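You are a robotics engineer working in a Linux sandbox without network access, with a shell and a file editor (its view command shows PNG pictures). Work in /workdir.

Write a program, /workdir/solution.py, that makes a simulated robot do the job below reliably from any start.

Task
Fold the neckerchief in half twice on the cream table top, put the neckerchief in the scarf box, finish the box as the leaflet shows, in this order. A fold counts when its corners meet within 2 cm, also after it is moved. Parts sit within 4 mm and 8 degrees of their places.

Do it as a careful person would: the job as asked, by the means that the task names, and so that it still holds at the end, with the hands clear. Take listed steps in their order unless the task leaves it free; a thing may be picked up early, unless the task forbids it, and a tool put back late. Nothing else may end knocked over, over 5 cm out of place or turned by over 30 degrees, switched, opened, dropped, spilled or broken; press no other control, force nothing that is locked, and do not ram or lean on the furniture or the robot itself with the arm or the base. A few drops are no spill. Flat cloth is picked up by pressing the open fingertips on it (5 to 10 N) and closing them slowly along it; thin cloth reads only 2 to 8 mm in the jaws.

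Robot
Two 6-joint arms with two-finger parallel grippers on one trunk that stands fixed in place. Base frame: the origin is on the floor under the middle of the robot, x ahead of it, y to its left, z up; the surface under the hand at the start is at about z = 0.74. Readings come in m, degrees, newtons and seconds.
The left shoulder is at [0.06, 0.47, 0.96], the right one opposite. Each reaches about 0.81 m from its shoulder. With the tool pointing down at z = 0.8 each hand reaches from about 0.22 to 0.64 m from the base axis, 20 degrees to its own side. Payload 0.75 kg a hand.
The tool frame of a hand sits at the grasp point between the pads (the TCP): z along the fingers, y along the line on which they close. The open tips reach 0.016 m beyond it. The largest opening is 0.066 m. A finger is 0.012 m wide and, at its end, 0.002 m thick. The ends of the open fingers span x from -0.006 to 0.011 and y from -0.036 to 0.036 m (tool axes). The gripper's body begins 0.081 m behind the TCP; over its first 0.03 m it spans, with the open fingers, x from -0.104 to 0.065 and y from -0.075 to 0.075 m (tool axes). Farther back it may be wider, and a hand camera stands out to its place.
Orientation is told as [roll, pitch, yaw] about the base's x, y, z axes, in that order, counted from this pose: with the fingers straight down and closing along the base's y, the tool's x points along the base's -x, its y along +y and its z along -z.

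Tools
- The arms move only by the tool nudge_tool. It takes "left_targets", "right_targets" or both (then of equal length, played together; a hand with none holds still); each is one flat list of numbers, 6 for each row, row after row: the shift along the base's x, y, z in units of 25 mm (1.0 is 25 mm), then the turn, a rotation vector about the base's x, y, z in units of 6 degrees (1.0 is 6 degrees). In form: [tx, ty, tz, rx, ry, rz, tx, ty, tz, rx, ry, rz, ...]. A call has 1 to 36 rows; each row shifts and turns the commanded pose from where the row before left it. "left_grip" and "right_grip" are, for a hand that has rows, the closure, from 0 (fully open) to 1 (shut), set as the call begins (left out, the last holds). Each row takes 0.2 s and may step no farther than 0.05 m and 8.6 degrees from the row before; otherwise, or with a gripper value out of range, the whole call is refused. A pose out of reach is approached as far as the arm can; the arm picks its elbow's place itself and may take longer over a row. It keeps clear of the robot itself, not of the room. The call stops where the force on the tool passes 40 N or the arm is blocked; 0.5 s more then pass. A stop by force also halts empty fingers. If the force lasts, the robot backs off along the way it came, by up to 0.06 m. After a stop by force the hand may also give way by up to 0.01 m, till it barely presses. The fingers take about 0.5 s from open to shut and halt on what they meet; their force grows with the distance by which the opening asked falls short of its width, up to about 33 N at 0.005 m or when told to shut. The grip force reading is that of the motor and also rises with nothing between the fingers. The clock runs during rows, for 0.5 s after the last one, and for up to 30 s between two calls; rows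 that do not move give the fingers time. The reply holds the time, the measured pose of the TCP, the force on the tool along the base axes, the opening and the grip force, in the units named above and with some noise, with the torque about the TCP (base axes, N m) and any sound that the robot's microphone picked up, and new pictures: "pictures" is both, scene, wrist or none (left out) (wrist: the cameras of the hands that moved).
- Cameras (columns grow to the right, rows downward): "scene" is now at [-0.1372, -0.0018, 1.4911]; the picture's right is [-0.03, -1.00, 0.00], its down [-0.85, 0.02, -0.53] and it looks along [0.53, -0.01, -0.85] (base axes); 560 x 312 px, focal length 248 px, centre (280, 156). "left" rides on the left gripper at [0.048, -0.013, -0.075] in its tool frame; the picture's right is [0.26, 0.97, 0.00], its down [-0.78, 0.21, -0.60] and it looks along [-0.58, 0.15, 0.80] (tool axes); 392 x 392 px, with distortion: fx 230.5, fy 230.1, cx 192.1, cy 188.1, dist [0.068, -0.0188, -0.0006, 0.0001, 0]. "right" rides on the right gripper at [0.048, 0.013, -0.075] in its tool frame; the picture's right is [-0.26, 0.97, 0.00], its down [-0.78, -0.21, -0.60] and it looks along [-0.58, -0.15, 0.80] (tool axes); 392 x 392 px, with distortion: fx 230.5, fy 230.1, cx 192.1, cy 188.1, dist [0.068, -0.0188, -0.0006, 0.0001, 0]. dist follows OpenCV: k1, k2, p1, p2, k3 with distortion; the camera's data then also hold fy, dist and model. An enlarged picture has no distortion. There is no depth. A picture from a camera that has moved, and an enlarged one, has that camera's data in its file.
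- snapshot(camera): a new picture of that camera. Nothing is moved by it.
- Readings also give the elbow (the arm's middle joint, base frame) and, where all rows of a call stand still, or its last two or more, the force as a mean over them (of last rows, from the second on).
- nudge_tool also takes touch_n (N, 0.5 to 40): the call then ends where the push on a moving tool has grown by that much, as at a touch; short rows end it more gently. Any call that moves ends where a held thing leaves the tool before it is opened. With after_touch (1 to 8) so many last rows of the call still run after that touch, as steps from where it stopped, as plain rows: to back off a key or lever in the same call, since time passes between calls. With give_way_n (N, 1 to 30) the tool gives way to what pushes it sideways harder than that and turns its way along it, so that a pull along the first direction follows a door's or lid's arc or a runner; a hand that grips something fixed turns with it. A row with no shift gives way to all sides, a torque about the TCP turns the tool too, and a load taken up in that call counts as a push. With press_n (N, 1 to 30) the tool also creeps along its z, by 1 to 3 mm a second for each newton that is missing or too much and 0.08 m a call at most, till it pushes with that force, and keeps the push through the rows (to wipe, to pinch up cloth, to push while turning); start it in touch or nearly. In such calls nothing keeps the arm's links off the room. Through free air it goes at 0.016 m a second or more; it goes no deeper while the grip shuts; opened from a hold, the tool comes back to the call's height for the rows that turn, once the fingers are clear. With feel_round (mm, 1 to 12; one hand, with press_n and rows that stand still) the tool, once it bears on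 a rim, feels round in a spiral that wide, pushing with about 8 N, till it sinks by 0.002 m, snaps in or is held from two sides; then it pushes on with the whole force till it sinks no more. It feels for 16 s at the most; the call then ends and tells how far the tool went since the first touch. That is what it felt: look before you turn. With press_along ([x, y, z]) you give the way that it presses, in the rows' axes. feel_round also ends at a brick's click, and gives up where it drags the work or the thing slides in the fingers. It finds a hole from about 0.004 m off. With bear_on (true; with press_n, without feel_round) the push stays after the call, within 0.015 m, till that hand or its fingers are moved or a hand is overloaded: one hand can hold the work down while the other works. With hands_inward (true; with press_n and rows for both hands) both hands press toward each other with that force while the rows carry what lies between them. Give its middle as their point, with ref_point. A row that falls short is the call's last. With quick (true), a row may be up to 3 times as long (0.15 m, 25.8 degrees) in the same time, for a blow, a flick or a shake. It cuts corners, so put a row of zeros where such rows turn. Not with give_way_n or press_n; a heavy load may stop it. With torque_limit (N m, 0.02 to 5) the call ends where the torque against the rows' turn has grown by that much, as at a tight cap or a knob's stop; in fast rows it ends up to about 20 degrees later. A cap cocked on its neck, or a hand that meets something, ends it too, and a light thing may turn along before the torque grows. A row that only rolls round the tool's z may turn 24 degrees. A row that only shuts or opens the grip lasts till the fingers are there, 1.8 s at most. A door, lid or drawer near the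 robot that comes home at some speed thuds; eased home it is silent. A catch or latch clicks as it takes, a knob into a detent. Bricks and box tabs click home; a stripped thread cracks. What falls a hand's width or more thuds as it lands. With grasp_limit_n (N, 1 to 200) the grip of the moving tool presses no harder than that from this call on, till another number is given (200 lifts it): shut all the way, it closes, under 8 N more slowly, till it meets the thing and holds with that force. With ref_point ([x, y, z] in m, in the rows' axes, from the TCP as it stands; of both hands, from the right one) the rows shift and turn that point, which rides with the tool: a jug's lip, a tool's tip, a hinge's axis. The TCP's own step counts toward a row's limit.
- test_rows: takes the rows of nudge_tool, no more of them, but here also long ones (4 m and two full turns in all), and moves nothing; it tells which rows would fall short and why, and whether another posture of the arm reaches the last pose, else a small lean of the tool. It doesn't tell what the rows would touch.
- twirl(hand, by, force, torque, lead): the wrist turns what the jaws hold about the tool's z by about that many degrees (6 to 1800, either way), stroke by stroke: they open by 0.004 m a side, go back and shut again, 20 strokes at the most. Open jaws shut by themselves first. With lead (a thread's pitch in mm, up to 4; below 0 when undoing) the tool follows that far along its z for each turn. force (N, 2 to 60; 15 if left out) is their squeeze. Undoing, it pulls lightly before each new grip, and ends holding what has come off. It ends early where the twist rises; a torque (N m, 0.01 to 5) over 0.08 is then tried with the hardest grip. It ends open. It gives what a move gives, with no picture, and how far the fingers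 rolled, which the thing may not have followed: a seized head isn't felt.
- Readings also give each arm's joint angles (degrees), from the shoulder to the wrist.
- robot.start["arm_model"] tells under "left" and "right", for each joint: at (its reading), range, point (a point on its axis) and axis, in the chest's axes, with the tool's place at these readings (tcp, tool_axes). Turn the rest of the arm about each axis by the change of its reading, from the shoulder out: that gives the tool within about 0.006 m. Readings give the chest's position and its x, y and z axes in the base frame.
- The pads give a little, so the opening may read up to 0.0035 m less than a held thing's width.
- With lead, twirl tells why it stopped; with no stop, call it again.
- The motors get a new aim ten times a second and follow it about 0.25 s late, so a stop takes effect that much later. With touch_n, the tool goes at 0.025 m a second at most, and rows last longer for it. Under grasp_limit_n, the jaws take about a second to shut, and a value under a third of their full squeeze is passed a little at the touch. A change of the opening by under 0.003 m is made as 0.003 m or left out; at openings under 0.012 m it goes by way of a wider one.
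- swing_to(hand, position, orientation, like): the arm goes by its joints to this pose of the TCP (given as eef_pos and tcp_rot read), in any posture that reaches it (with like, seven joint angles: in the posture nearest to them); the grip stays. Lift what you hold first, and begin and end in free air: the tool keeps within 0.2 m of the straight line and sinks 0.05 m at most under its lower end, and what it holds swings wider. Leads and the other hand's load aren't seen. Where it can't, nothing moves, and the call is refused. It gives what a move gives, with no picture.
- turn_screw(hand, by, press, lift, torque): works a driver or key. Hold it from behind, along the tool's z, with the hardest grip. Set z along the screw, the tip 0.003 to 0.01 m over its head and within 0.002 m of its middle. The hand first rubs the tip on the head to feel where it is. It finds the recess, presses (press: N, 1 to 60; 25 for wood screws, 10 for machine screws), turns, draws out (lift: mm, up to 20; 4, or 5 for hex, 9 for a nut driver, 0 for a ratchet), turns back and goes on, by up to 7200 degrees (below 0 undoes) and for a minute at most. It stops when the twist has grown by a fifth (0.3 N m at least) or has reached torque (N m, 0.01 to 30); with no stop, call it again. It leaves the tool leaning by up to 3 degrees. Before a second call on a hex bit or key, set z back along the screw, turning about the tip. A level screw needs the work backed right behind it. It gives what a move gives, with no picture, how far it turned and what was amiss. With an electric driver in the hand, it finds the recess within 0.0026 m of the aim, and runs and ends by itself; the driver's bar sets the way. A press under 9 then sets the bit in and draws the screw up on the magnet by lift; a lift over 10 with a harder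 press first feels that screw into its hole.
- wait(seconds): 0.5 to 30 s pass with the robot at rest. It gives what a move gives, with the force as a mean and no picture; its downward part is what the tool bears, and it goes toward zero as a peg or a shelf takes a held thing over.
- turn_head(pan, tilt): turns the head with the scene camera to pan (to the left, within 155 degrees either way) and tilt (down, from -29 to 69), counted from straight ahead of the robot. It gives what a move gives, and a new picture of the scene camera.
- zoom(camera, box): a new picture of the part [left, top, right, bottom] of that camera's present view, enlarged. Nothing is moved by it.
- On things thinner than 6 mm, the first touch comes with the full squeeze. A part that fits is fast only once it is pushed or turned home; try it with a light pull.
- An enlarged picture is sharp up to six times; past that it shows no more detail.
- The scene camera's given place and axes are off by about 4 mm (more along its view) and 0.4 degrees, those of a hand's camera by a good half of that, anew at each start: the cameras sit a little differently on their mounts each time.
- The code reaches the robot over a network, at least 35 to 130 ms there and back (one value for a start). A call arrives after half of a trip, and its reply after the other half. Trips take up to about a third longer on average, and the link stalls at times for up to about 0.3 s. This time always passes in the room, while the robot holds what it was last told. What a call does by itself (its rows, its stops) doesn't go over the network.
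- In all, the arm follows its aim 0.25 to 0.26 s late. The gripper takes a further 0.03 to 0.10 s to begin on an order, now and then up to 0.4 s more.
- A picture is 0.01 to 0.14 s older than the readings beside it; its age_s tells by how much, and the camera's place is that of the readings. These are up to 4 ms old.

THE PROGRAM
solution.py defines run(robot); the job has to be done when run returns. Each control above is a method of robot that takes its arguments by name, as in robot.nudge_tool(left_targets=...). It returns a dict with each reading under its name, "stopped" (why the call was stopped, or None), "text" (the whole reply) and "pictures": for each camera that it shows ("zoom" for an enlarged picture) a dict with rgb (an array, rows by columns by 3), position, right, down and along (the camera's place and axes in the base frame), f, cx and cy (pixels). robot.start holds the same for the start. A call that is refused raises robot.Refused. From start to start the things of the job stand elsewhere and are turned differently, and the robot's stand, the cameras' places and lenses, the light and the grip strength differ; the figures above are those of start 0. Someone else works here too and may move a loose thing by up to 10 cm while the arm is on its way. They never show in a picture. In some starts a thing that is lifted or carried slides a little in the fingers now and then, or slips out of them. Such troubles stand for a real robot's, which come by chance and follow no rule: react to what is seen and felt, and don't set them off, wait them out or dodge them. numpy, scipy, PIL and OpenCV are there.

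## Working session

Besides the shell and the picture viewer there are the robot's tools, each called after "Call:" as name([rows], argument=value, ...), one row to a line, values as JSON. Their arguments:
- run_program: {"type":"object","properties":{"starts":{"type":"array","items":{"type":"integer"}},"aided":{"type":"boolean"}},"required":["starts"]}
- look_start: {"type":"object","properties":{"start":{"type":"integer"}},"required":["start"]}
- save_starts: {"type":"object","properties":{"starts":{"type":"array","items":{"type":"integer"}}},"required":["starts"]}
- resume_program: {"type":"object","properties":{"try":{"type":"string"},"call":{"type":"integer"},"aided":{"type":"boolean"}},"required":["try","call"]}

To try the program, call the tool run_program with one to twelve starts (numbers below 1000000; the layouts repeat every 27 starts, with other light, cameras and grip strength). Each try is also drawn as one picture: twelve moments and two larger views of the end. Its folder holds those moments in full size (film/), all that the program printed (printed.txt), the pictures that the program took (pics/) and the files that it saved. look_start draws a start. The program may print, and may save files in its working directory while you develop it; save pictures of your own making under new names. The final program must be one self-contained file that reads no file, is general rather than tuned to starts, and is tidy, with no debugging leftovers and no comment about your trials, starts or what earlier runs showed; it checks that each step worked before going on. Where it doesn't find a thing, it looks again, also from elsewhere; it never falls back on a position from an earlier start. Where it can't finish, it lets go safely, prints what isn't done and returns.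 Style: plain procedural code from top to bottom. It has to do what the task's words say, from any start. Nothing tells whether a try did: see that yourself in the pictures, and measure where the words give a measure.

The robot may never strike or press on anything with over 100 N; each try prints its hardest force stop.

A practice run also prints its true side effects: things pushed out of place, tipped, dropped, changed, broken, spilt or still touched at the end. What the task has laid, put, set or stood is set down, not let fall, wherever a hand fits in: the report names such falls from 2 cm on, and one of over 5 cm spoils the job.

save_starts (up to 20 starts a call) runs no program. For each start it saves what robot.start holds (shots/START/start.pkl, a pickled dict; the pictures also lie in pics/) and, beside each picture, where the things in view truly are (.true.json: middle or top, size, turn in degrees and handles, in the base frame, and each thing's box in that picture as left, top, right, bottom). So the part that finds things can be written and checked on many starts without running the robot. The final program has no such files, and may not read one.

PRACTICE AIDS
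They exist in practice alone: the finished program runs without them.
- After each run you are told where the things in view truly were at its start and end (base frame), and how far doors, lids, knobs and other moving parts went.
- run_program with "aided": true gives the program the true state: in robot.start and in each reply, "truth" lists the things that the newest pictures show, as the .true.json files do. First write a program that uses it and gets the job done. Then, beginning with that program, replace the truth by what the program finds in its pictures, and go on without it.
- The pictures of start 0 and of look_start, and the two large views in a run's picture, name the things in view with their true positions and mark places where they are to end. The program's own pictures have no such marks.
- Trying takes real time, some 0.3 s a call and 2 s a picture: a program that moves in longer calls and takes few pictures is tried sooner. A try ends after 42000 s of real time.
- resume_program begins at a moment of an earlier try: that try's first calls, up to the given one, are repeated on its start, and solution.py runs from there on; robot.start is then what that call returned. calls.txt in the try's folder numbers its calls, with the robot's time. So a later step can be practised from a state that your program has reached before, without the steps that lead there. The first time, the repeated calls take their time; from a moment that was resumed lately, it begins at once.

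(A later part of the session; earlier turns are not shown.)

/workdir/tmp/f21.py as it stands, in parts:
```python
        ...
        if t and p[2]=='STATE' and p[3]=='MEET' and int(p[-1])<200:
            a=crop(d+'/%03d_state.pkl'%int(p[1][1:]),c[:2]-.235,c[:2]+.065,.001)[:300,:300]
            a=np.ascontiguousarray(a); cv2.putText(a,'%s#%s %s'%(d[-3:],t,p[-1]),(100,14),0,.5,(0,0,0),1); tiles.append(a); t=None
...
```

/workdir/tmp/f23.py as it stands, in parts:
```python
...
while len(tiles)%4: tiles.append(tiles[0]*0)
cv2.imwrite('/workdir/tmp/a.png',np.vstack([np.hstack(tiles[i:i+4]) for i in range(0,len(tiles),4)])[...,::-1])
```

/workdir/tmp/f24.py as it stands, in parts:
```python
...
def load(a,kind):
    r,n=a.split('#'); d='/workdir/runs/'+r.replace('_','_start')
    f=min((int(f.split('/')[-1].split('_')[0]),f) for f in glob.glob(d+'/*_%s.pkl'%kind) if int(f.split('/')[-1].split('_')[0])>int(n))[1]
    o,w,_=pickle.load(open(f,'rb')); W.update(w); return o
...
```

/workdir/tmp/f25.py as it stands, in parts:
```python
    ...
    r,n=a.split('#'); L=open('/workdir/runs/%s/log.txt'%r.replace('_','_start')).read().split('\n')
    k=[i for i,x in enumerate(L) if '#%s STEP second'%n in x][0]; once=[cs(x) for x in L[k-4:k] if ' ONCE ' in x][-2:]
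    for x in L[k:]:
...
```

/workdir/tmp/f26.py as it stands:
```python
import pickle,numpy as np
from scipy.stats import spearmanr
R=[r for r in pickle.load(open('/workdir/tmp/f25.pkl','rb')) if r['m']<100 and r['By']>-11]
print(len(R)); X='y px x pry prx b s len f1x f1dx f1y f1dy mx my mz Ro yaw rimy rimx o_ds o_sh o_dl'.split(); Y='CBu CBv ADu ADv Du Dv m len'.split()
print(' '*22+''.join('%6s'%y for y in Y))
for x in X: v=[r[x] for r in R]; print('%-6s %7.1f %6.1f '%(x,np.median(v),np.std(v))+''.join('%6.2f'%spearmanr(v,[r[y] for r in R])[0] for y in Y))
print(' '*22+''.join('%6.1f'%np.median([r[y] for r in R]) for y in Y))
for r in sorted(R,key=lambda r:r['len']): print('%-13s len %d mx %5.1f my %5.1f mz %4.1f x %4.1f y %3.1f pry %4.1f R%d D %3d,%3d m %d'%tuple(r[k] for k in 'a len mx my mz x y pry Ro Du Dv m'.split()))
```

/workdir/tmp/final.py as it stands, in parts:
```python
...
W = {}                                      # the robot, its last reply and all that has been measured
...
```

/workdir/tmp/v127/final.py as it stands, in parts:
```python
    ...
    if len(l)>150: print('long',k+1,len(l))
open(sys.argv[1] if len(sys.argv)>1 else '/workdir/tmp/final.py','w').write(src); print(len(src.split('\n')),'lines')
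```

```bash
cd /workdir && sed -i "s/L\[k-4:k\] if ' ONCE ' in x\]\[-2:\]/L[max(k-12,0):k] if ' ONCE ' in x and '[' in x][-2:]; once=once if len(once)==2 else np.zeros((2,3))/" tmp/f25.py && python3 tmp/f25.py && python3 tmp/f26.py
```

```text
49
                         CBu   CBv   ADu   ADv    Du    Dv     m   len
y          4.9    2.1   0.10  0.56 -0.07  0.36 -0.03  0.18  0.05 -0.12
px       173.2    5.3   0.01 -0.50  0.05 -0.48  0.11 -0.09 -0.16  0.27
x         18.1    2.6  -0.09  0.09 -0.27  0.22  0.35 -0.31  0.07  0.43
pry        3.3    1.1   0.13 -0.07  0.06  0.01 -0.13  0.06  0.18 -0.12
prx        3.8    1.2   0.27  0.14 -0.05  0.13  0.31 -0.21  0.06  0.34
b          0.3    1.5   0.10 -0.03 -0.21  0.02  0.49 -0.35 -0.04  0.45
s          3.1    2.1   0.13 -0.10 -0.18 -0.02  0.47 -0.34 -0.24  0.15
len      177.0    6.9   0.26 -0.18 -0.29 -0.26  0.67 -0.40 -0.12  1.00
f1x       12.0    2.5  -0.06 -0.16 -0.05 -0.07  0.03 -0.26 -0.05  0.11
f1dx       3.0    5.2   0.14  0.27 -0.02 -0.22 -0.03  0.30  0.26 -0.04
f1y       -0.5    4.7  -0.76 -0.02  0.30  0.37 -0.46 -0.27 -0.04 -0.23
f1dy       3.0    3.8  -0.13 -0.05  0.18  0.07 -0.19 -0.13  0.16 -0.16
mx         4.0    2.4   0.12  0.04 -0.14  0.19  0.30 -0.12 -0.02  0.38
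my         0.4    2.0   0.11 -0.01 -0.00  0.06  0.05 -0.12  0.15  0.03
mz         4.4    1.8   0.34  0.31 -0.06  0.13  0.14  0.14  0.09  0.08
Ro        25.0    7.6   0.12  0.01  0.06 -0.14 -0.11 -0.08  0.37 -0.04
yaw       -0.6    1.5   0.32  0.13 -0.18 -0.03  0.08  0.12  0.24  0.04
rimy     -44.0   34.3   0.12  0.20 -0.13  0.09 -0.02  0.23  0.32 -0.11
rimx     439.2    7.2   0.14 -0.24 -0.05 -0.18  0.17 -0.20 -0.02  0.31
o_ds      -1.3    3.9  -0.04 -0.32 -0.04 -0.03  0.03 -0.27 -0.15  0.14
o_sh      -0.0    4.8  -0.61 -0.13  0.21  0.30 -0.37 -0.22 -0.11 -0.23
o_dl      -3.0    5.4   0.35 -0.19 -0.09 -0.12  0.23 -0.08 -0.08  0.24
                         1.0   2.0  -4.0   5.0  -3.0  -4.0  20.0 177.0
122_61#616    len 162 mx   5.7 my   1.4 mz  6.4 x 18.2 y 5.4 pry  3.4 R22 D  -1,  0 m 16
127_136#553   len 165 mx   1.9 my   0.3 mz  4.1 x 17.6 y 6.5 pry  4.2 R23 D -14, -3 m 26
127_136#802   len 166 mx   1.4 my  -1.0 mz  4.1 x 17.7 y 9.7 pry  4.3 R27 D  -7,-22 m 39
126_125#266   len 167 mx   1.7 my   1.3 mz  3.7 x 17.3 y 4.9 pry  5.0 R28 D  -5,-28 m 44
127_139#617   len 168 mx   2.9 my  -0.2 mz  5.9 x 17.0 y 2.8 pry  4.6 R27 D -22,  1 m 30
123_72#390    len 168 mx   5.2 my  -2.1 mz  5.0 x 12.4 y 1.9 pry  1.5 R27 D -19, -6 m 20
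126_124#322   len 169 mx   1.7 my   1.1 mz  2.2 x 12.3 y 4.4 pry  5.9 R46 D -11, 18 m 67
125_109#270   len 169 mx   0.9 my  -2.4 mz  4.8 x 19.0 y 4.2 pry  1.3 R21 D -17,  3 m 18
127_138#784   len 170 mx  -0.1 my   1.6 mz  2.6 x 15.7 y 1.6 pry  4.8 R38 D -10,  1 m 21
127_139#1131  len 170 mx   2.3 my   1.2 mz  9.0 x 15.8 y 7.1 pry  4.1 R27 D  -4,  5 m 28
127_135#278   len 170 mx   4.3 my  -0.7 mz  5.6 x 20.5 y 5.2 pry  3.0 R23 D  -5,  3 m 35
124_67#343    len 171 mx   6.0 my  -1.5 mz  3.4 x 15.3 y 4.8 pry  4.2 R21 D  -9, -1 m 13
127_138#303   len 171 mx   1.9 my   1.9 mz  5.3 x 18.3 y 5.9 pry  3.4 R26 D -11,  0 m 15
127_136#962   len 172 mx   0.1 my   0.4 mz  3.8 x 14.7 y 4.9 pry  3.5 R27 D  -8, -4 m 9
127_139#937   len 172 mx   6.1 my  -1.1 mz  6.7 x 19.1 y 6.9 pry  1.3 R23 D  -9, -2 m 36
123_73#483    len 173 mx   4.5 my   4.5 mz  4.1 x 17.5 y 3.7 pry  3.3 R20 D  -7, -5 m 16
127_132#179   len 174 mx   5.0 my  -4.0 mz  3.9 x 14.4 y 7.3 pry  2.5 R25 D  -4,  8 m 14
126_126#297   len 174 mx   3.4 my  -1.5 mz  3.7 x 15.7 y 2.0 pry  3.4 R22 D -13, 17 m 22
127_142#330   len 174 mx  -0.3 my   2.1 mz  3.0 x 18.5 y 5.8 pry  4.6 R25 D -23,  5 m 47
127_134#971   len 174 mx   5.3 my   1.9 mz  3.6 x 17.0 y 5.7 pry  3.0 R21 D -19,  4 m 51
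127_138#1089  len 175 mx   1.0 my   2.7 mz  4.4 x 17.0 y 5.1 pry  4.1 R30 D -19, -8 m 27
127_139#784   len 175 mx   6.3 my   2.4 mz 13.5 x 18.3 y 8.5 pry  3.3 R27 D -11, 19 m 50
122_61#411    len 176 mx   3.8 my   4.0 mz  3.3 x 15.4 y 5.1 pry  2.7 R22 D   5,-11 m 12
127_135#747   len 176 mx   0.3 my   3.5 mz  5.6 x 17.8 y 3.1 pry  6.3 R23 D   0, -2 m 9
127_131#329   len 177 mx   2.0 my  -4.4 mz  2.8 x 19.3 y 6.6 pry  2.4 R39 D  -8, -5 m 14
126_120#245   len 177 mx   2.9 my  -0.4 mz  5.4 x 15.9 y 3.9 pry  2.8 R20 D   2,  3 m 13
123_69#733    len 177 mx   8.7 my   1.2 mz  5.1 x 24.8 y 1.4 pry  3.1 R19 D   0,-16 m 24
124_80#332    len 177 mx   1.5 my   1.2 mz  3.6 x 18.4 y 2.4 pry  3.1 R28 D   1, -3 m 49
127_134#1324  len 177 mx   0.2 my   2.1 mz  4.7 x 18.5 y 6.0 pry  3.4 R51 D   1,-33 m 46
125_130#226   len 177 mx   8.4 my  -2.0 mz  4.4 x 18.2 y 7.4 pry  3.1 R22 D   0, -2 m 15
125_117#397   len 178 mx   3.7 my  -1.4 mz  2.9 x 20.9 y 6.9 pry  1.5 R31 D  -1,-18 m 20
125_111#297   len 181 mx   4.7 my  -1.0 mz  3.3 x 21.4 y 2.0 pry  2.6 R30 D   3,-18 m 20
127_140#624   len 181 mx   1.3 my   0.2 mz  4.7 x 16.1 y 4.8 pry  2.5 R22 D   1, -5 m 18
125_133#320   len 182 mx   4.0 my  -1.3 mz  5.0 x 19.0 y 2.3 pry  3.2 R30 D  -8,-18 m 20
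124_78#209    len 182 mx   2.7 my  -2.4 mz  3.5 x 18.6 y 4.5 pry  2.5 R28 D  -3,-11 m 17
122_59#474    len 182 mx   5.3 my   0.2 mz  4.8 x 23.7 y 7.5 pry  2.7 R22 D   1, -1 m 14
125_112#337   len 182 mx   4.7 my   0.8 mz  6.7 x 18.7 y 9.3 pry  2.6 R50 D   1, -2 m 38
127_134#539   len 183 mx   5.3 my  -0.2 mz  4.5 x 17.9 y 6.0 pry  3.2 R27 D   2, -1 m 64
123_62#378    len 184 mx   5.0 my   1.7 mz  3.7 x 18.0 y 4.0 pry  2.5 R22 D   3,-20 m 27
122_66#274    len 184 mx   6.5 my   3.3 mz  4.2 x 14.4 y 0.1 pry  3.5 R36 D  -2,-14 m 27
125_110#230   len 184 mx   9.1 my  -0.2 mz  7.8 x 20.6 y 3.7 pry  4.7 R22 D  21,-19 m 47
122_66#472    len 184 mx   6.3 my   1.0 mz  3.4 x 23.9 y 6.8 pry  3.2 R22 D  10,-11 m 15
122_59#271    len 185 mx   6.0 my   2.6 mz  3.9 x 19.3 y 5.7 pry  3.9 R22 D  -5,-19 m 20
127_141#1021  len 185 mx   1.5 my  -1.3 mz  5.4 x 21.7 y 2.8 pry  3.7 R40 D   3, -4 m 52
122_63#349    len 186 mx   7.4 my   3.0 mz  5.5 x 23.1 y 2.5 pry  4.5 R20 D   1, -8 m 20
125_114#428   len 186 mx   4.4 my   1.4 mz  4.9 x 19.2 y 2.3 pry  2.3 R21 D  -2, -9 m 14
125_108#316   len 186 mx   5.9 my   0.4 mz  5.4 x 16.8 y 5.0 pry  3.5 R23 D   1, -8 m 33
126_119#467   len 187 mx   4.0 my  -0.8 mz  4.3 x 17.9 y 6.6 pry  4.1 R36 D  -1, -1 m 15
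124_79#302    len 194 mx   5.2 my  -1.1 mz  5.8 x 18.1 y 3.3 pry  5.9 R22 D   2, -4 m 10
```

```bash
cd /workdir && cat > tmp/f27.py <<'E'
import sys,glob,re,numpy as np,os
def cs(l): return np.array([float(x) for x in l.split('[')[1].split(']')[0].replace(',',' ').split()])
for run in sys.argv[1:]:
 for d in sorted(glob.glob('/workdir/runs/%s_start*'%run),key=lambda d:int(d.split('start')[1])):
    t=None
    for l in open(d+'/log.txt'):
        p=l.split()
        if len(p)<4: continue
        if p[2]=='STATE' and p[3]!='MEET':
            last=cs(l).reshape(4,3)*1000
            if t:
                c=last[o]; t+=' -> B-D %3d,%3d,%3d C-A %3d,%3d,%3d zD %2d zA %2d wid %d %d'%(*(c[1]-c[0]),*(c[2]-c[3]),c[0,2]-740,c[3,2]-740,np.linalg.norm(c[0]-c[3]),np.linalg.norm(c[1]-c[2]))
        if p[2]=='pinched' and t: t+=' '+' '.join(h[0].upper()+'%-3d'%(float(x)*1e4) for h,x in re.findall(r"'(\w+)', ([\d.e-]+)",l))
        if p[2]=='STEP':
            if t: print(t,'OK' if p[3]=='second_fold' else '')
            t=None
            if p[3]=='first_fold':
                far=np.argsort(-last[:,0])[:2]; far=far[np.argsort(-last[far,1])]; nr=[k for k in np.argsort(-last[:,1]) if k not in far]; o=[far[0],nr[0],nr[1],far[1]]; c=last[o]
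                t=('%s%s'%(d.split('start')[1],p[1])).ljust(9)+' DBCA=%s z %s sides DB %d BC %d CA %d AD %d'%(''.join(map(str,o)),' '.join('%2d'%z for z in c[:,2]-740),*(np.linalg.norm(c[i]-c[(i+1)%4]) for i in range(4)))
E
python3 tmp/f27.py 127
```

```text
131#276   DBCA=3012 z  1  1  1  5 sides DB 390 BC 377 CA 389 AD 388 L21  R23  -> B-D  11,  3,  0 C-A  14,  0, -5 zD  2 zA  6 wid 393 396 OK
132#151   DBCA=0123 z  2  1  1  3 sides DB 359 BC 357 CA 384 AD 385 L22  R22  -> B-D  12, -8, -4 C-A  15, -7, -6 zD  5 zA  7 wid 390 389 OK
134#499   DBCA=0123 z  1  4  1  7 sides DB 380 BC 377 CA 381 AD 384 L18  R23  -> B-D  10, -2,  1 C-A  16, -7, -2 zD  2 zA  7 wid 388 393 OK
134#674   DBCA=3012 z 22  1  1  6 sides DB 370 BC 334 CA 367 AD 373 L21  R23  -> B-D  27, 24,-23 C-A   9,  3, -7 zD 24 zA 11 wid 375 396 
134#809   DBCA=1230 z  1  1  1  1 sides DB 354 BC 367 CA 369 AD 388 L21  R21  -> B-D  12,  2, -4 C-A  11,  8,-12 zD  5 zA 13 wid 393 387 
134#945   DBCA=1230 z  6  5  1  1 sides DB 374 BC 377 CA 389 AD 390 L21  R21  -> B-D   5,  6, -7 C-A  13,  5, -4 zD  8 zA  5 wid 392 393 OK
134#1291  DBCA=2103 z  1  1  1  1 sides DB 380 BC 374 CA 381 AD 389 L21  R21  -> B-D   8, -5,-11 C-A  21, -4, -4 zD 12 zA  5 wid 393 392 OK
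135#250   DBCA=2301 z  1  1  1  2 sides DB 387 BC 370 CA 392 AD 393 L22  R22  -> B-D   7,  0, -2 C-A  12,  1, -2 zD  3 zA  3 wid 394 393 OK
135#403   DBCA=1230 z  5  1  1  1 sides DB 390 BC 350 CA 383 AD 387 L22  R19  -> B-D  11,  7, -6 C-A  15,  3, -2 zD  7 zA  3 wid 392 396 OK
135#603   DBCA=1230 z  5  1  1  3 sides DB 392 BC 376 CA 384 AD 390 L22  R22  -> B-D   6,  3,  1 C-A  12,  5, -7 zD  7 zA  8 wid 395 393 OK
135#719   DBCA=2301 z  1  1  1  5 sides DB 381 BC 379 CA 392 AD 393 L22  R19  -> B-D  13, -5, -2 C-A  14, -4, -5 zD  3 zA  6 wid 396 395 OK
136#265   DBCA=0321 z  1  1  1  3 sides DB 385 BC 373 CA 385 AD 383 L20  R20  -> B-D  14,  4, -1 C-A  10, -3, -5 zD  3 zA  7 wid 388 395 OK
136#518   DBCA=1032 z  1  1  1  8 sides DB 385 BC 373 CA 388 AD 388 L20  R27  -> B-D   9,  9, -2 C-A   8,  1, -9 zD  3 zA 10 wid 390 398 OK
136#774   DBCA=2103 z  7  1  1  1 sides DB 373 BC 378 CA 387 AD 386 L23  R23  -> B-D   8,  2, -6 C-A  13, -5, -1 zD  7 zA  4 wid 390 397 OK
136#934   DBCA=3210 z  1  9  1  1 sides DB 383 BC 355 CA 378 AD 393 L23  R20  -> B-D   8,  4, -3 C-A  13,  3, -2 zD  4 zA  3 wid 394 395 OK
137#190   DBCA=0123 z  1  1  1  5 sides DB 357 BC 351 CA 386 AD 389 L20  R20  -> B-D  -5,-15,  0 C-A  13, -6, -6 zD  4 zA  7 wid 389 380 
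137#405   DBCA=2103 z  1 10  1  1 sides DB 374 BC 344 CA 384 AD 391 L20  R23  -> B-D  -1,-22, -2 C-A  13, -4,  1 zD  3 zA  3 wid 393 375 
137#690   DBCA=0123 z  8  2  1  1 sides DB 361 BC 301 CA 376 AD 389 L20  R20  -> B-D   4,-11, -8 C-A  10, -5, -5 zD 17 zA  8 wid 389 383 
137#779   DBCA=0123 z  4  1 12  1 sides DB 382 BC 310 CA 343 AD 389 L20  R20  -> B-D   4,-18, -2 C-A   9,  1, -6 zD 12 zA  7 wid 393 374 OK
138#277   DBCA=1032 z  1  3  1  1 sides DB 387 BC 344 CA 374 AD 385 L19  R22  -> B-D  10,  6, -2 C-A  15,  0,  0 zD  3 zA  6 wid 391 397 OK
138#751   DBCA=0123 z  1  1  1  1 sides DB 393 BC 371 CA 369 AD 382 L21  R22  -> B-D  10,  1, -1 C-A  21, -3, -1 zD  2 zA  6 wid 388 392 OK
138#1056  DBCA=3210 z 16  1  1  5 sides DB 376 BC 343 CA 377 AD 385 L21  R21  -> B-D  16,  9,-13 C-A  12,  4,-10 zD 17 zA 11 wid 386 391 OK
139#577   DBCA=1230 z  2  4  9  5 sides DB 381 BC 375 CA 381 AD 384 L23  R23  -> B-D  13,  5, -3 C-A  12,  0,-15 zD  4 zA 16 wid 387 392 OK
139#744   DBCA=2301 z  1 13  1  6 sides DB 374 BC 367 CA 389 AD 390 L23  R23  -> B-D   3, -2,-17 C-A   9, -6, -7 zD 18 zA  8 wid 389 393 OK
139#911   DBCA=1230 z  4  5  2  6 sides DB 388 BC 364 CA 364 AD 387 L23  R23  -> B-D  11,  6, -6 C-A  17,  6, -5 zD  8 zA  6 wid 391 391 OK
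139#1098  DBCA=2103 z  1  1  1  1 sides DB 385 BC 376 CA 376 AD 371 L23  R23  -> B-D  13, -4,  4 C-A  14,-18, -3 zD  1 zA  4 wid 383 397 OK
140#282   DBCA=1032 z  8  6  1  9 sides DB 385 BC 380 CA 387 AD 382 L22  R22  -> B-D  13,  4, -8 C-A  18, -5,-14 zD  9 zA 15 wid 386 394 
140#496   DBCA=3012 z  3  1  1  1 sides DB 382 BC 343 CA 362 AD 390 L22  R20  -> B-D  11,  7, -5 C-A -12, 37,  0 zD  6 zA  1 wid 392 365 
140#596   DBCA=0123 z  7  1  1  5 sides DB 378 BC 365 CA 387 AD 392 L18  R20  -> B-D  10, -4, -5 C-A  18, -4, -4 zD 13 zA  6 wid 393 393 OK
141#287   DBCA=0321 z  6  1  1  3 sides DB 360 BC 344 CA 387 AD 384 L20  R23  -> B-D -22,-27, -7 C-A  12, -7, -3 zD 10 zA  5 wid 387 367 OK
141#468   DBCA=1032 z  1  1  1  3 sides DB 390 BC 331 CA 375 AD 389 L20  R23  -> B-D  12,  3, -4 C-A   3, 19, -1 zD  5 zA 17 wid 393 377 OK
141#762   DBCA=0321 z  1  1  1  1 sides DB 389 BC 356 CA 368 AD 391 L20  R20  -> B-D   7,-10,  1 C-A  13, -3,  2 zD  2 zA  4 wid 394 387 OK
141#988   DBCA=0123 z  8  1  2  6 sides DB 383 BC 374 CA 383 AD 389 L20  R23  -> B-D  11, -1, -8 C-A  16, -3,-10 zD 12 zA 11 wid 391 393 OK
142#293   DBCA=1230 z  1  1  1  1 sides DB 391 BC 360 CA 287 AD 385 L23  R23  -> B-D   9,  4, -5 C-A  15,  3, -2 zD  6 zA  3 wid 391 392 OK
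142#601   DBCA=3210 z  1  1  1  3 sides DB 386 BC 377 CA 356 AD 389 L23  R21  -> B-D   9,  6, -1 C-A  13,  3, -5 zD  4 zA  6 wid 392 395 OK
142#866   DBCA=1230 z 14  4 12  1 sides DB 367 BC 348 CA 367 AD 378 L23  R21  -> B-D  25, 21,-20 C-A  -1, 20, -5 zD 21 zA  6 wid 377 378 
143#294   DBCA=0123 z  4  8  1 19 sides DB 373 BC 349 CA 380 AD 374 L22  R22  -> B-D  -9,-19, -6 C-A  22,-18,-12 zD  7 zA 20 wid 377 376 
143#543   DBCA=0123 z  1 14  1 11 sides DB 368 BC 349 CA 375 AD 372 L22  R22  -> B-D  -4,-19, -6 C-A  29,-17,-11 zD  7 zA 13 wid 377 375 
143#902   DBCA=1230 z 10  1  8  1 sides DB 348 BC 368 CA 380 AD 374 L22  R19  -> B-D  27, 23,-10 C-A   0, 19, -2 zD 11 zA  3 wid 376 380 
143#996   DBCA=2301 z  1  7  1  9 sides DB 365 BC 372 CA 372 AD 368 L22  R19  -> B-D  -2,-18, -6 C-A  27,-25, -7 zD  7 zA 11 wid 376 383 
143#1088  DBCA=1230 z 11  1 10  1 sides DB 370 BC 348 CA 377 AD 368 L22  R22  -> B-D  18, 19, -4 C-A  -4, 18, -4 zD 11 zA  5 wid 374 375 
```

```bash
cd /workdir && ls -d tmp/v* | tr '\n' ' '; grep -liE "iron|smooth|wipe|stroke|uncurl|flatten|plastic|crease" -r dev tmp --include=*.py --include=*.txt | tr '\n' ' '; echo; grep -hE "^def (iron|smooth|wipe|stroke|uncurl|flatten|press_|pat|brush|comb|untuck|unbend)" -r dev tmp runs/*/solution.py --include=*.py --include=*.txt 2>/dev/null | sort | uniq -c; ls runs/127_start143 | grep -v pkl; ls /workdir; ls runs | cut -d_ -f1 | uniq | tr '\n' ' '
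```

```text
tmp/v.py tmp/v103 tmp/v104 tmp/v108 tmp/v111 tmp/v116 tmp/v117 tmp/v118 tmp/v119 tmp/v120 tmp/v123 tmp/v123b tmp/v124 tmp/v125 tmp/v126 tmp/v127 tmp/v2.py dev/p7b_fold.py dev/m_t.py tmp/v127/p7b_fold.py tmp/v127/m_t.py tmp/v126/p7b_fold.py tmp/v126/m_t.py tmp/f4.py tmp/e123.py tmp/e2.py tmp/v125/p7b_fold.py tmp/final.py tmp/v123/p7b_fold.py tmp/v123/p7c_job.py tmp/v123b/p7b_fold.py tmp/v123b/p7c_job.py tmp/uc.py tmp/m_arch.py tmp/e124.py tmp/v116/p7c_job.py tmp/hg.py tmp/v111/p7c_job.py tmp/ic.py tmp/e125b.py tmp/ch2.py 
    252 def patch(u_range, v_range):
      1 def path(y0,end,line,R=78):
    174 def press_down(name):
     83 def press_on(spots, high=0.0, exact=True):
    143 def press_on(spots, high=0.0, span=PINCH_SPAN, force=7):
     34 def press_true(spots, high):
     15 def uncurl_corners(plan, corners, attempt):
calls.txt
film
film.png
log.txt
pics
printed.txt
solution.py
dev
pics
runs
shots
solution.py
start0
tmp
002 004 005 006 007 008 009 010 011 012 013 014 015 016 017 018 019 020 021 022 023 024 025 026 027 028 029 030 031 032 033 034 035 036 037 038 039 040 041 042 043 044 045 046 047 048 049 050 051 052 053 054 055 056 057 058 059 060 061 062 063 064 065 066 067 068 069 070 071 072 073 074 075 076 077 078 079 080 081 082 083 084 085 086 087 088 089 090 091 092 093 094 095 096 097 098 099 100 101 102 103 104 105 106 107 108 109 110 111 112 113 114 115 116 117 118 119 120 121 122 123 124 125 126 127 
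```

```bash
cd /workdir && cat > tmp/f28.py <<'E'
import sys,glob,re,pickle,numpy as np,cv2
G={}; exec(open('/workdir/tmp/final.py').read(),G); W=G['W']
def cs(l): return np.array([float(x) for x in l.split('[')[1].split(']')[0].split()])
rows=[]
for s in sys.argv[1:]:
    d='/workdir/runs/'+s.replace('_','_start'); T={1:[],3:[]}
    for l in open(d+'/log.txt'):
        p=l.split()
        if len(p)>3 and p[2]=='STATE' and p[3]!='MEET' and (float(p[-2])>.8 or not T[1]):
            c=cs(l).reshape(4,3); v,w,_=pickle.load(open(d+'/%03d_state.pkl'%int(p[1][1:]),'rb')); W.update(w)
            for k in T:
                a=np.ascontiguousarray(G['plan_of'](v,c[k,:2]-.045,c[k,:2]+.05,.003,.0009)[0][:100,:100][::-1,::-1])
                cv2.putText(a,'%s %d z%d'%(p[1][1:],k,c[k,2]*1000-740),(2,10),0,.38,(0,0,0),1); T[k].append(a)
    for k in T: rows.append(np.hstack((T[k]+[a*0]*15)[:15]))
cv2.imwrite('/workdir/tmp/a.png',np.vstack(rows)[...,::-1])
E
python3 tmp/f28.py 127_143 127_137 127_142 127_141 127_134
```

```text
Traceback (most recent call last):
  File "/workdir/tmp/f28.py", line 9, in <module>
    if len(p)>3 and p[2]=='STATE' and p[3]!='MEET' and (float(p[-2])>.8 or not T[1]):
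                                                        ~~~~~^^^^^^^
ValueError: could not convert string to float: '0.741]'
```

View /workdir/tmp/a.png

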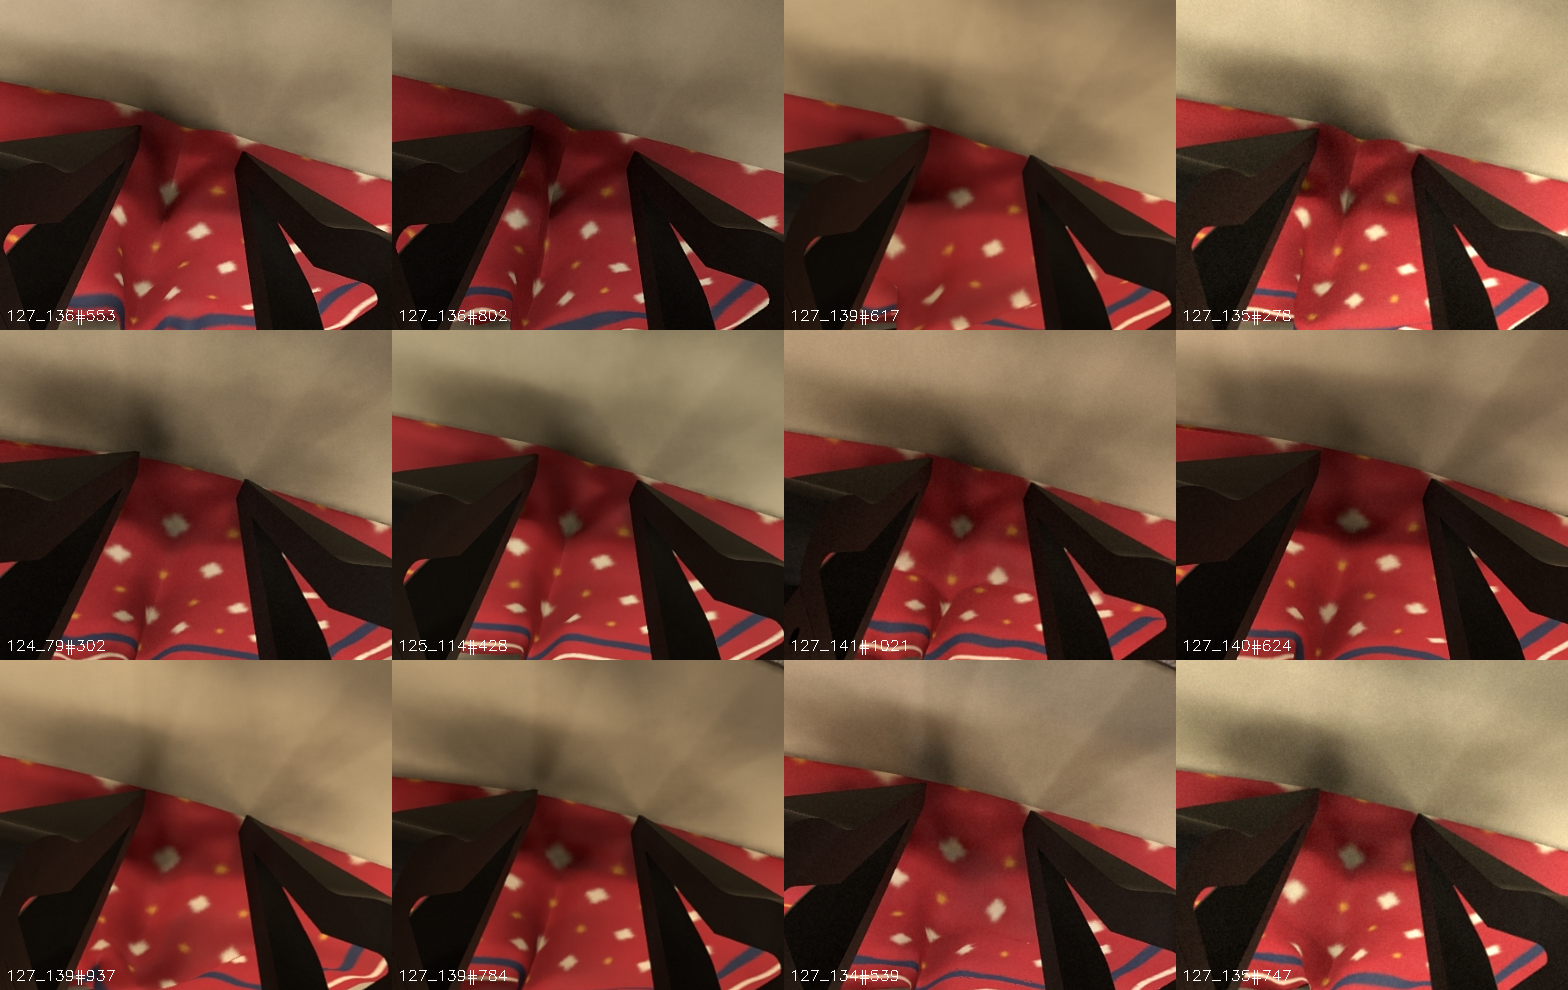

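```bash
cd /workdir; sed -i 's/float(p\[-2\])>.8/float(p[-1])>.8/' tmp/f28.py && python3 tmp/f28.py 127_143 127_137 127_142 127_141 127_134; grep -l "def uncurl_corners" runs/*/solution.py tmp/*/*.py tmp/*.py | tr '\n' ' '; f=$(grep -l "def uncurl_corners" runs/*/solution.py | tail -1); sed -n '/^def uncurl_corners/,/^def /p' $f; grep -h -A12 "STEP uncurl" runs/*/log.txt | grep -E "STEP|MEET|!!" | cut -c1-170 | head -30
```

```text
runs/123_start56/solution.py runs/123_start58/solution.py runs/123_start60/solution.py runs/123_start62/solution.py runs/123_start64/solution.py runs/123_start69/solution.py runs/123_start70/solution.py runs/123_start71/solution.py runs/123_start72/solution.py runs/123_start73/solution.py runs/123_start75/solution.py runs/123_start77/solution.py tmp/v123/p7b_fold.py tmp/v123b/p7b_fold.py tmp/e123.py def uncurl_corners(plan, corners, attempt):
    """The jaws shut just over the corners. A tip that curls up is caught so, lifted, and bent back by the cloth's own weight.

    Tells whether there was one.
    """
    inset, paths = (0.012, 0.022)[attempt % 2], {}
    rng = np.random.default_rng(int(W["reply"]["time_s"] * 100)); inset = rng.choice([0.012, 0.017, 0.022]) if attempt == 0 else inset  # DEV
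    for hand, sheet in corners.items():
        inward = unit(unit(sheet[1]) + unit(sheet[2]))
        high, gain = rng.choice([0.003, 0.004, 0.0055]), rng.choice([0.75, 1.0, 1.25])  # DEV
        note("UNCURL", hand, attempt, inset * 1000, high * 1000, gain)
        poses = tip_poses(hand, sheet[0] + inset * inward, inward, high, gain)
        if poses is not None:
            paths[hand] = poses
    if not paths:
        return False
    swing({hand: shifted(path[0], 0.07 * UP) for hand, path in paths.items()}, grips=dict.fromkeys(paths, JAWS), quick=True, rest=2,
          pictures="wrist")
    for hand in list(paths):
        xy = on_sheet(corners[hand], (0.05, 0.05))
        seen = close_look(hand, plan, xy, 0.045)
        if seen is None:
            del paths[hand]
        else:
            paths[hand] = [shifted(T, np.r_[seen - xy, 0]) for T in paths[hand]]
    if not paths:
        return False
    come_down({hand: shifted(path[0], -0.003 * UP) for hand, path in paths.items()}, TIP_SPAN)
    for hand in paths: dump("tipopen_" + hand, (hand_view(hand), corners[hand]))  # DEV
    still(paths, 5, dict.fromkeys(paths, 0), grasp_limit_n=CLOTH_SQUEEZE + 1)
    for hand in paths: dump("tipshut_" + hand, (hand_view(hand), corners[hand]))  # DEV
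    for hand in paths: note("CAUGHT", hand, opening(hand), (pose(hand) - paths[hand][0])[:3, 3] * 1000)  # DEV
    oc("SHUT")
    paths = {hand: path[1:] for hand, path in paths.items() if holds_cloth(hand)}
    if paths:
        glide({hand: path[:4] for hand, path in paths.items()}, 0.015, 5.0, rest=2)
        for hand in paths: note("BENT", hand, opening(hand), gap(pose(hand), paths[hand][3]))  # DEV
        dump("bent", look_at([tips(hand) for hand in paths], 0.08))
        glide({hand: path[4:] for hand, path in paths.items()}, 0.015, 5.0)
        let_go(*paths)
    return bool(paths)


def middle_spots(plan, edges):
376 #195 STEP uncurl_corners
636 #306 STEP uncurl_corners
671 #333 STEP uncurl_corners
1198 #586 STEP uncurl_corners
664 #319 STEP uncurl_corners
366 #189 STEP uncurl_corners
576 #288 STEP uncurl_corners
611 #316 STEP uncurl_corners
843 #449 STEP uncurl_corners
878 #475 STEP uncurl_corners
911 #501 STEP uncurl_corners
1116 #640 STEP uncurl_corners
1153 #667 STEP uncurl_corners
508 #259 STEP uncurl_corners
952 #478 STEP uncurl_corners
368 #192 STEP uncurl_corners
404 #220 STEP uncurl_corners
438 #248 STEP uncurl_corners
411 #232 STEP uncurl_corners
445 #260 STEP uncurl_corners
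477 #288 STEP uncurl_corners
517 #325 STEP uncurl_corners
824 #417 STEP uncurl_corners
1091 #550 STEP uncurl_corners
1130 #577 STEP uncurl_corners
1168 #604 STEP uncurl_corners
1202 #631 STEP uncurl_corners
```

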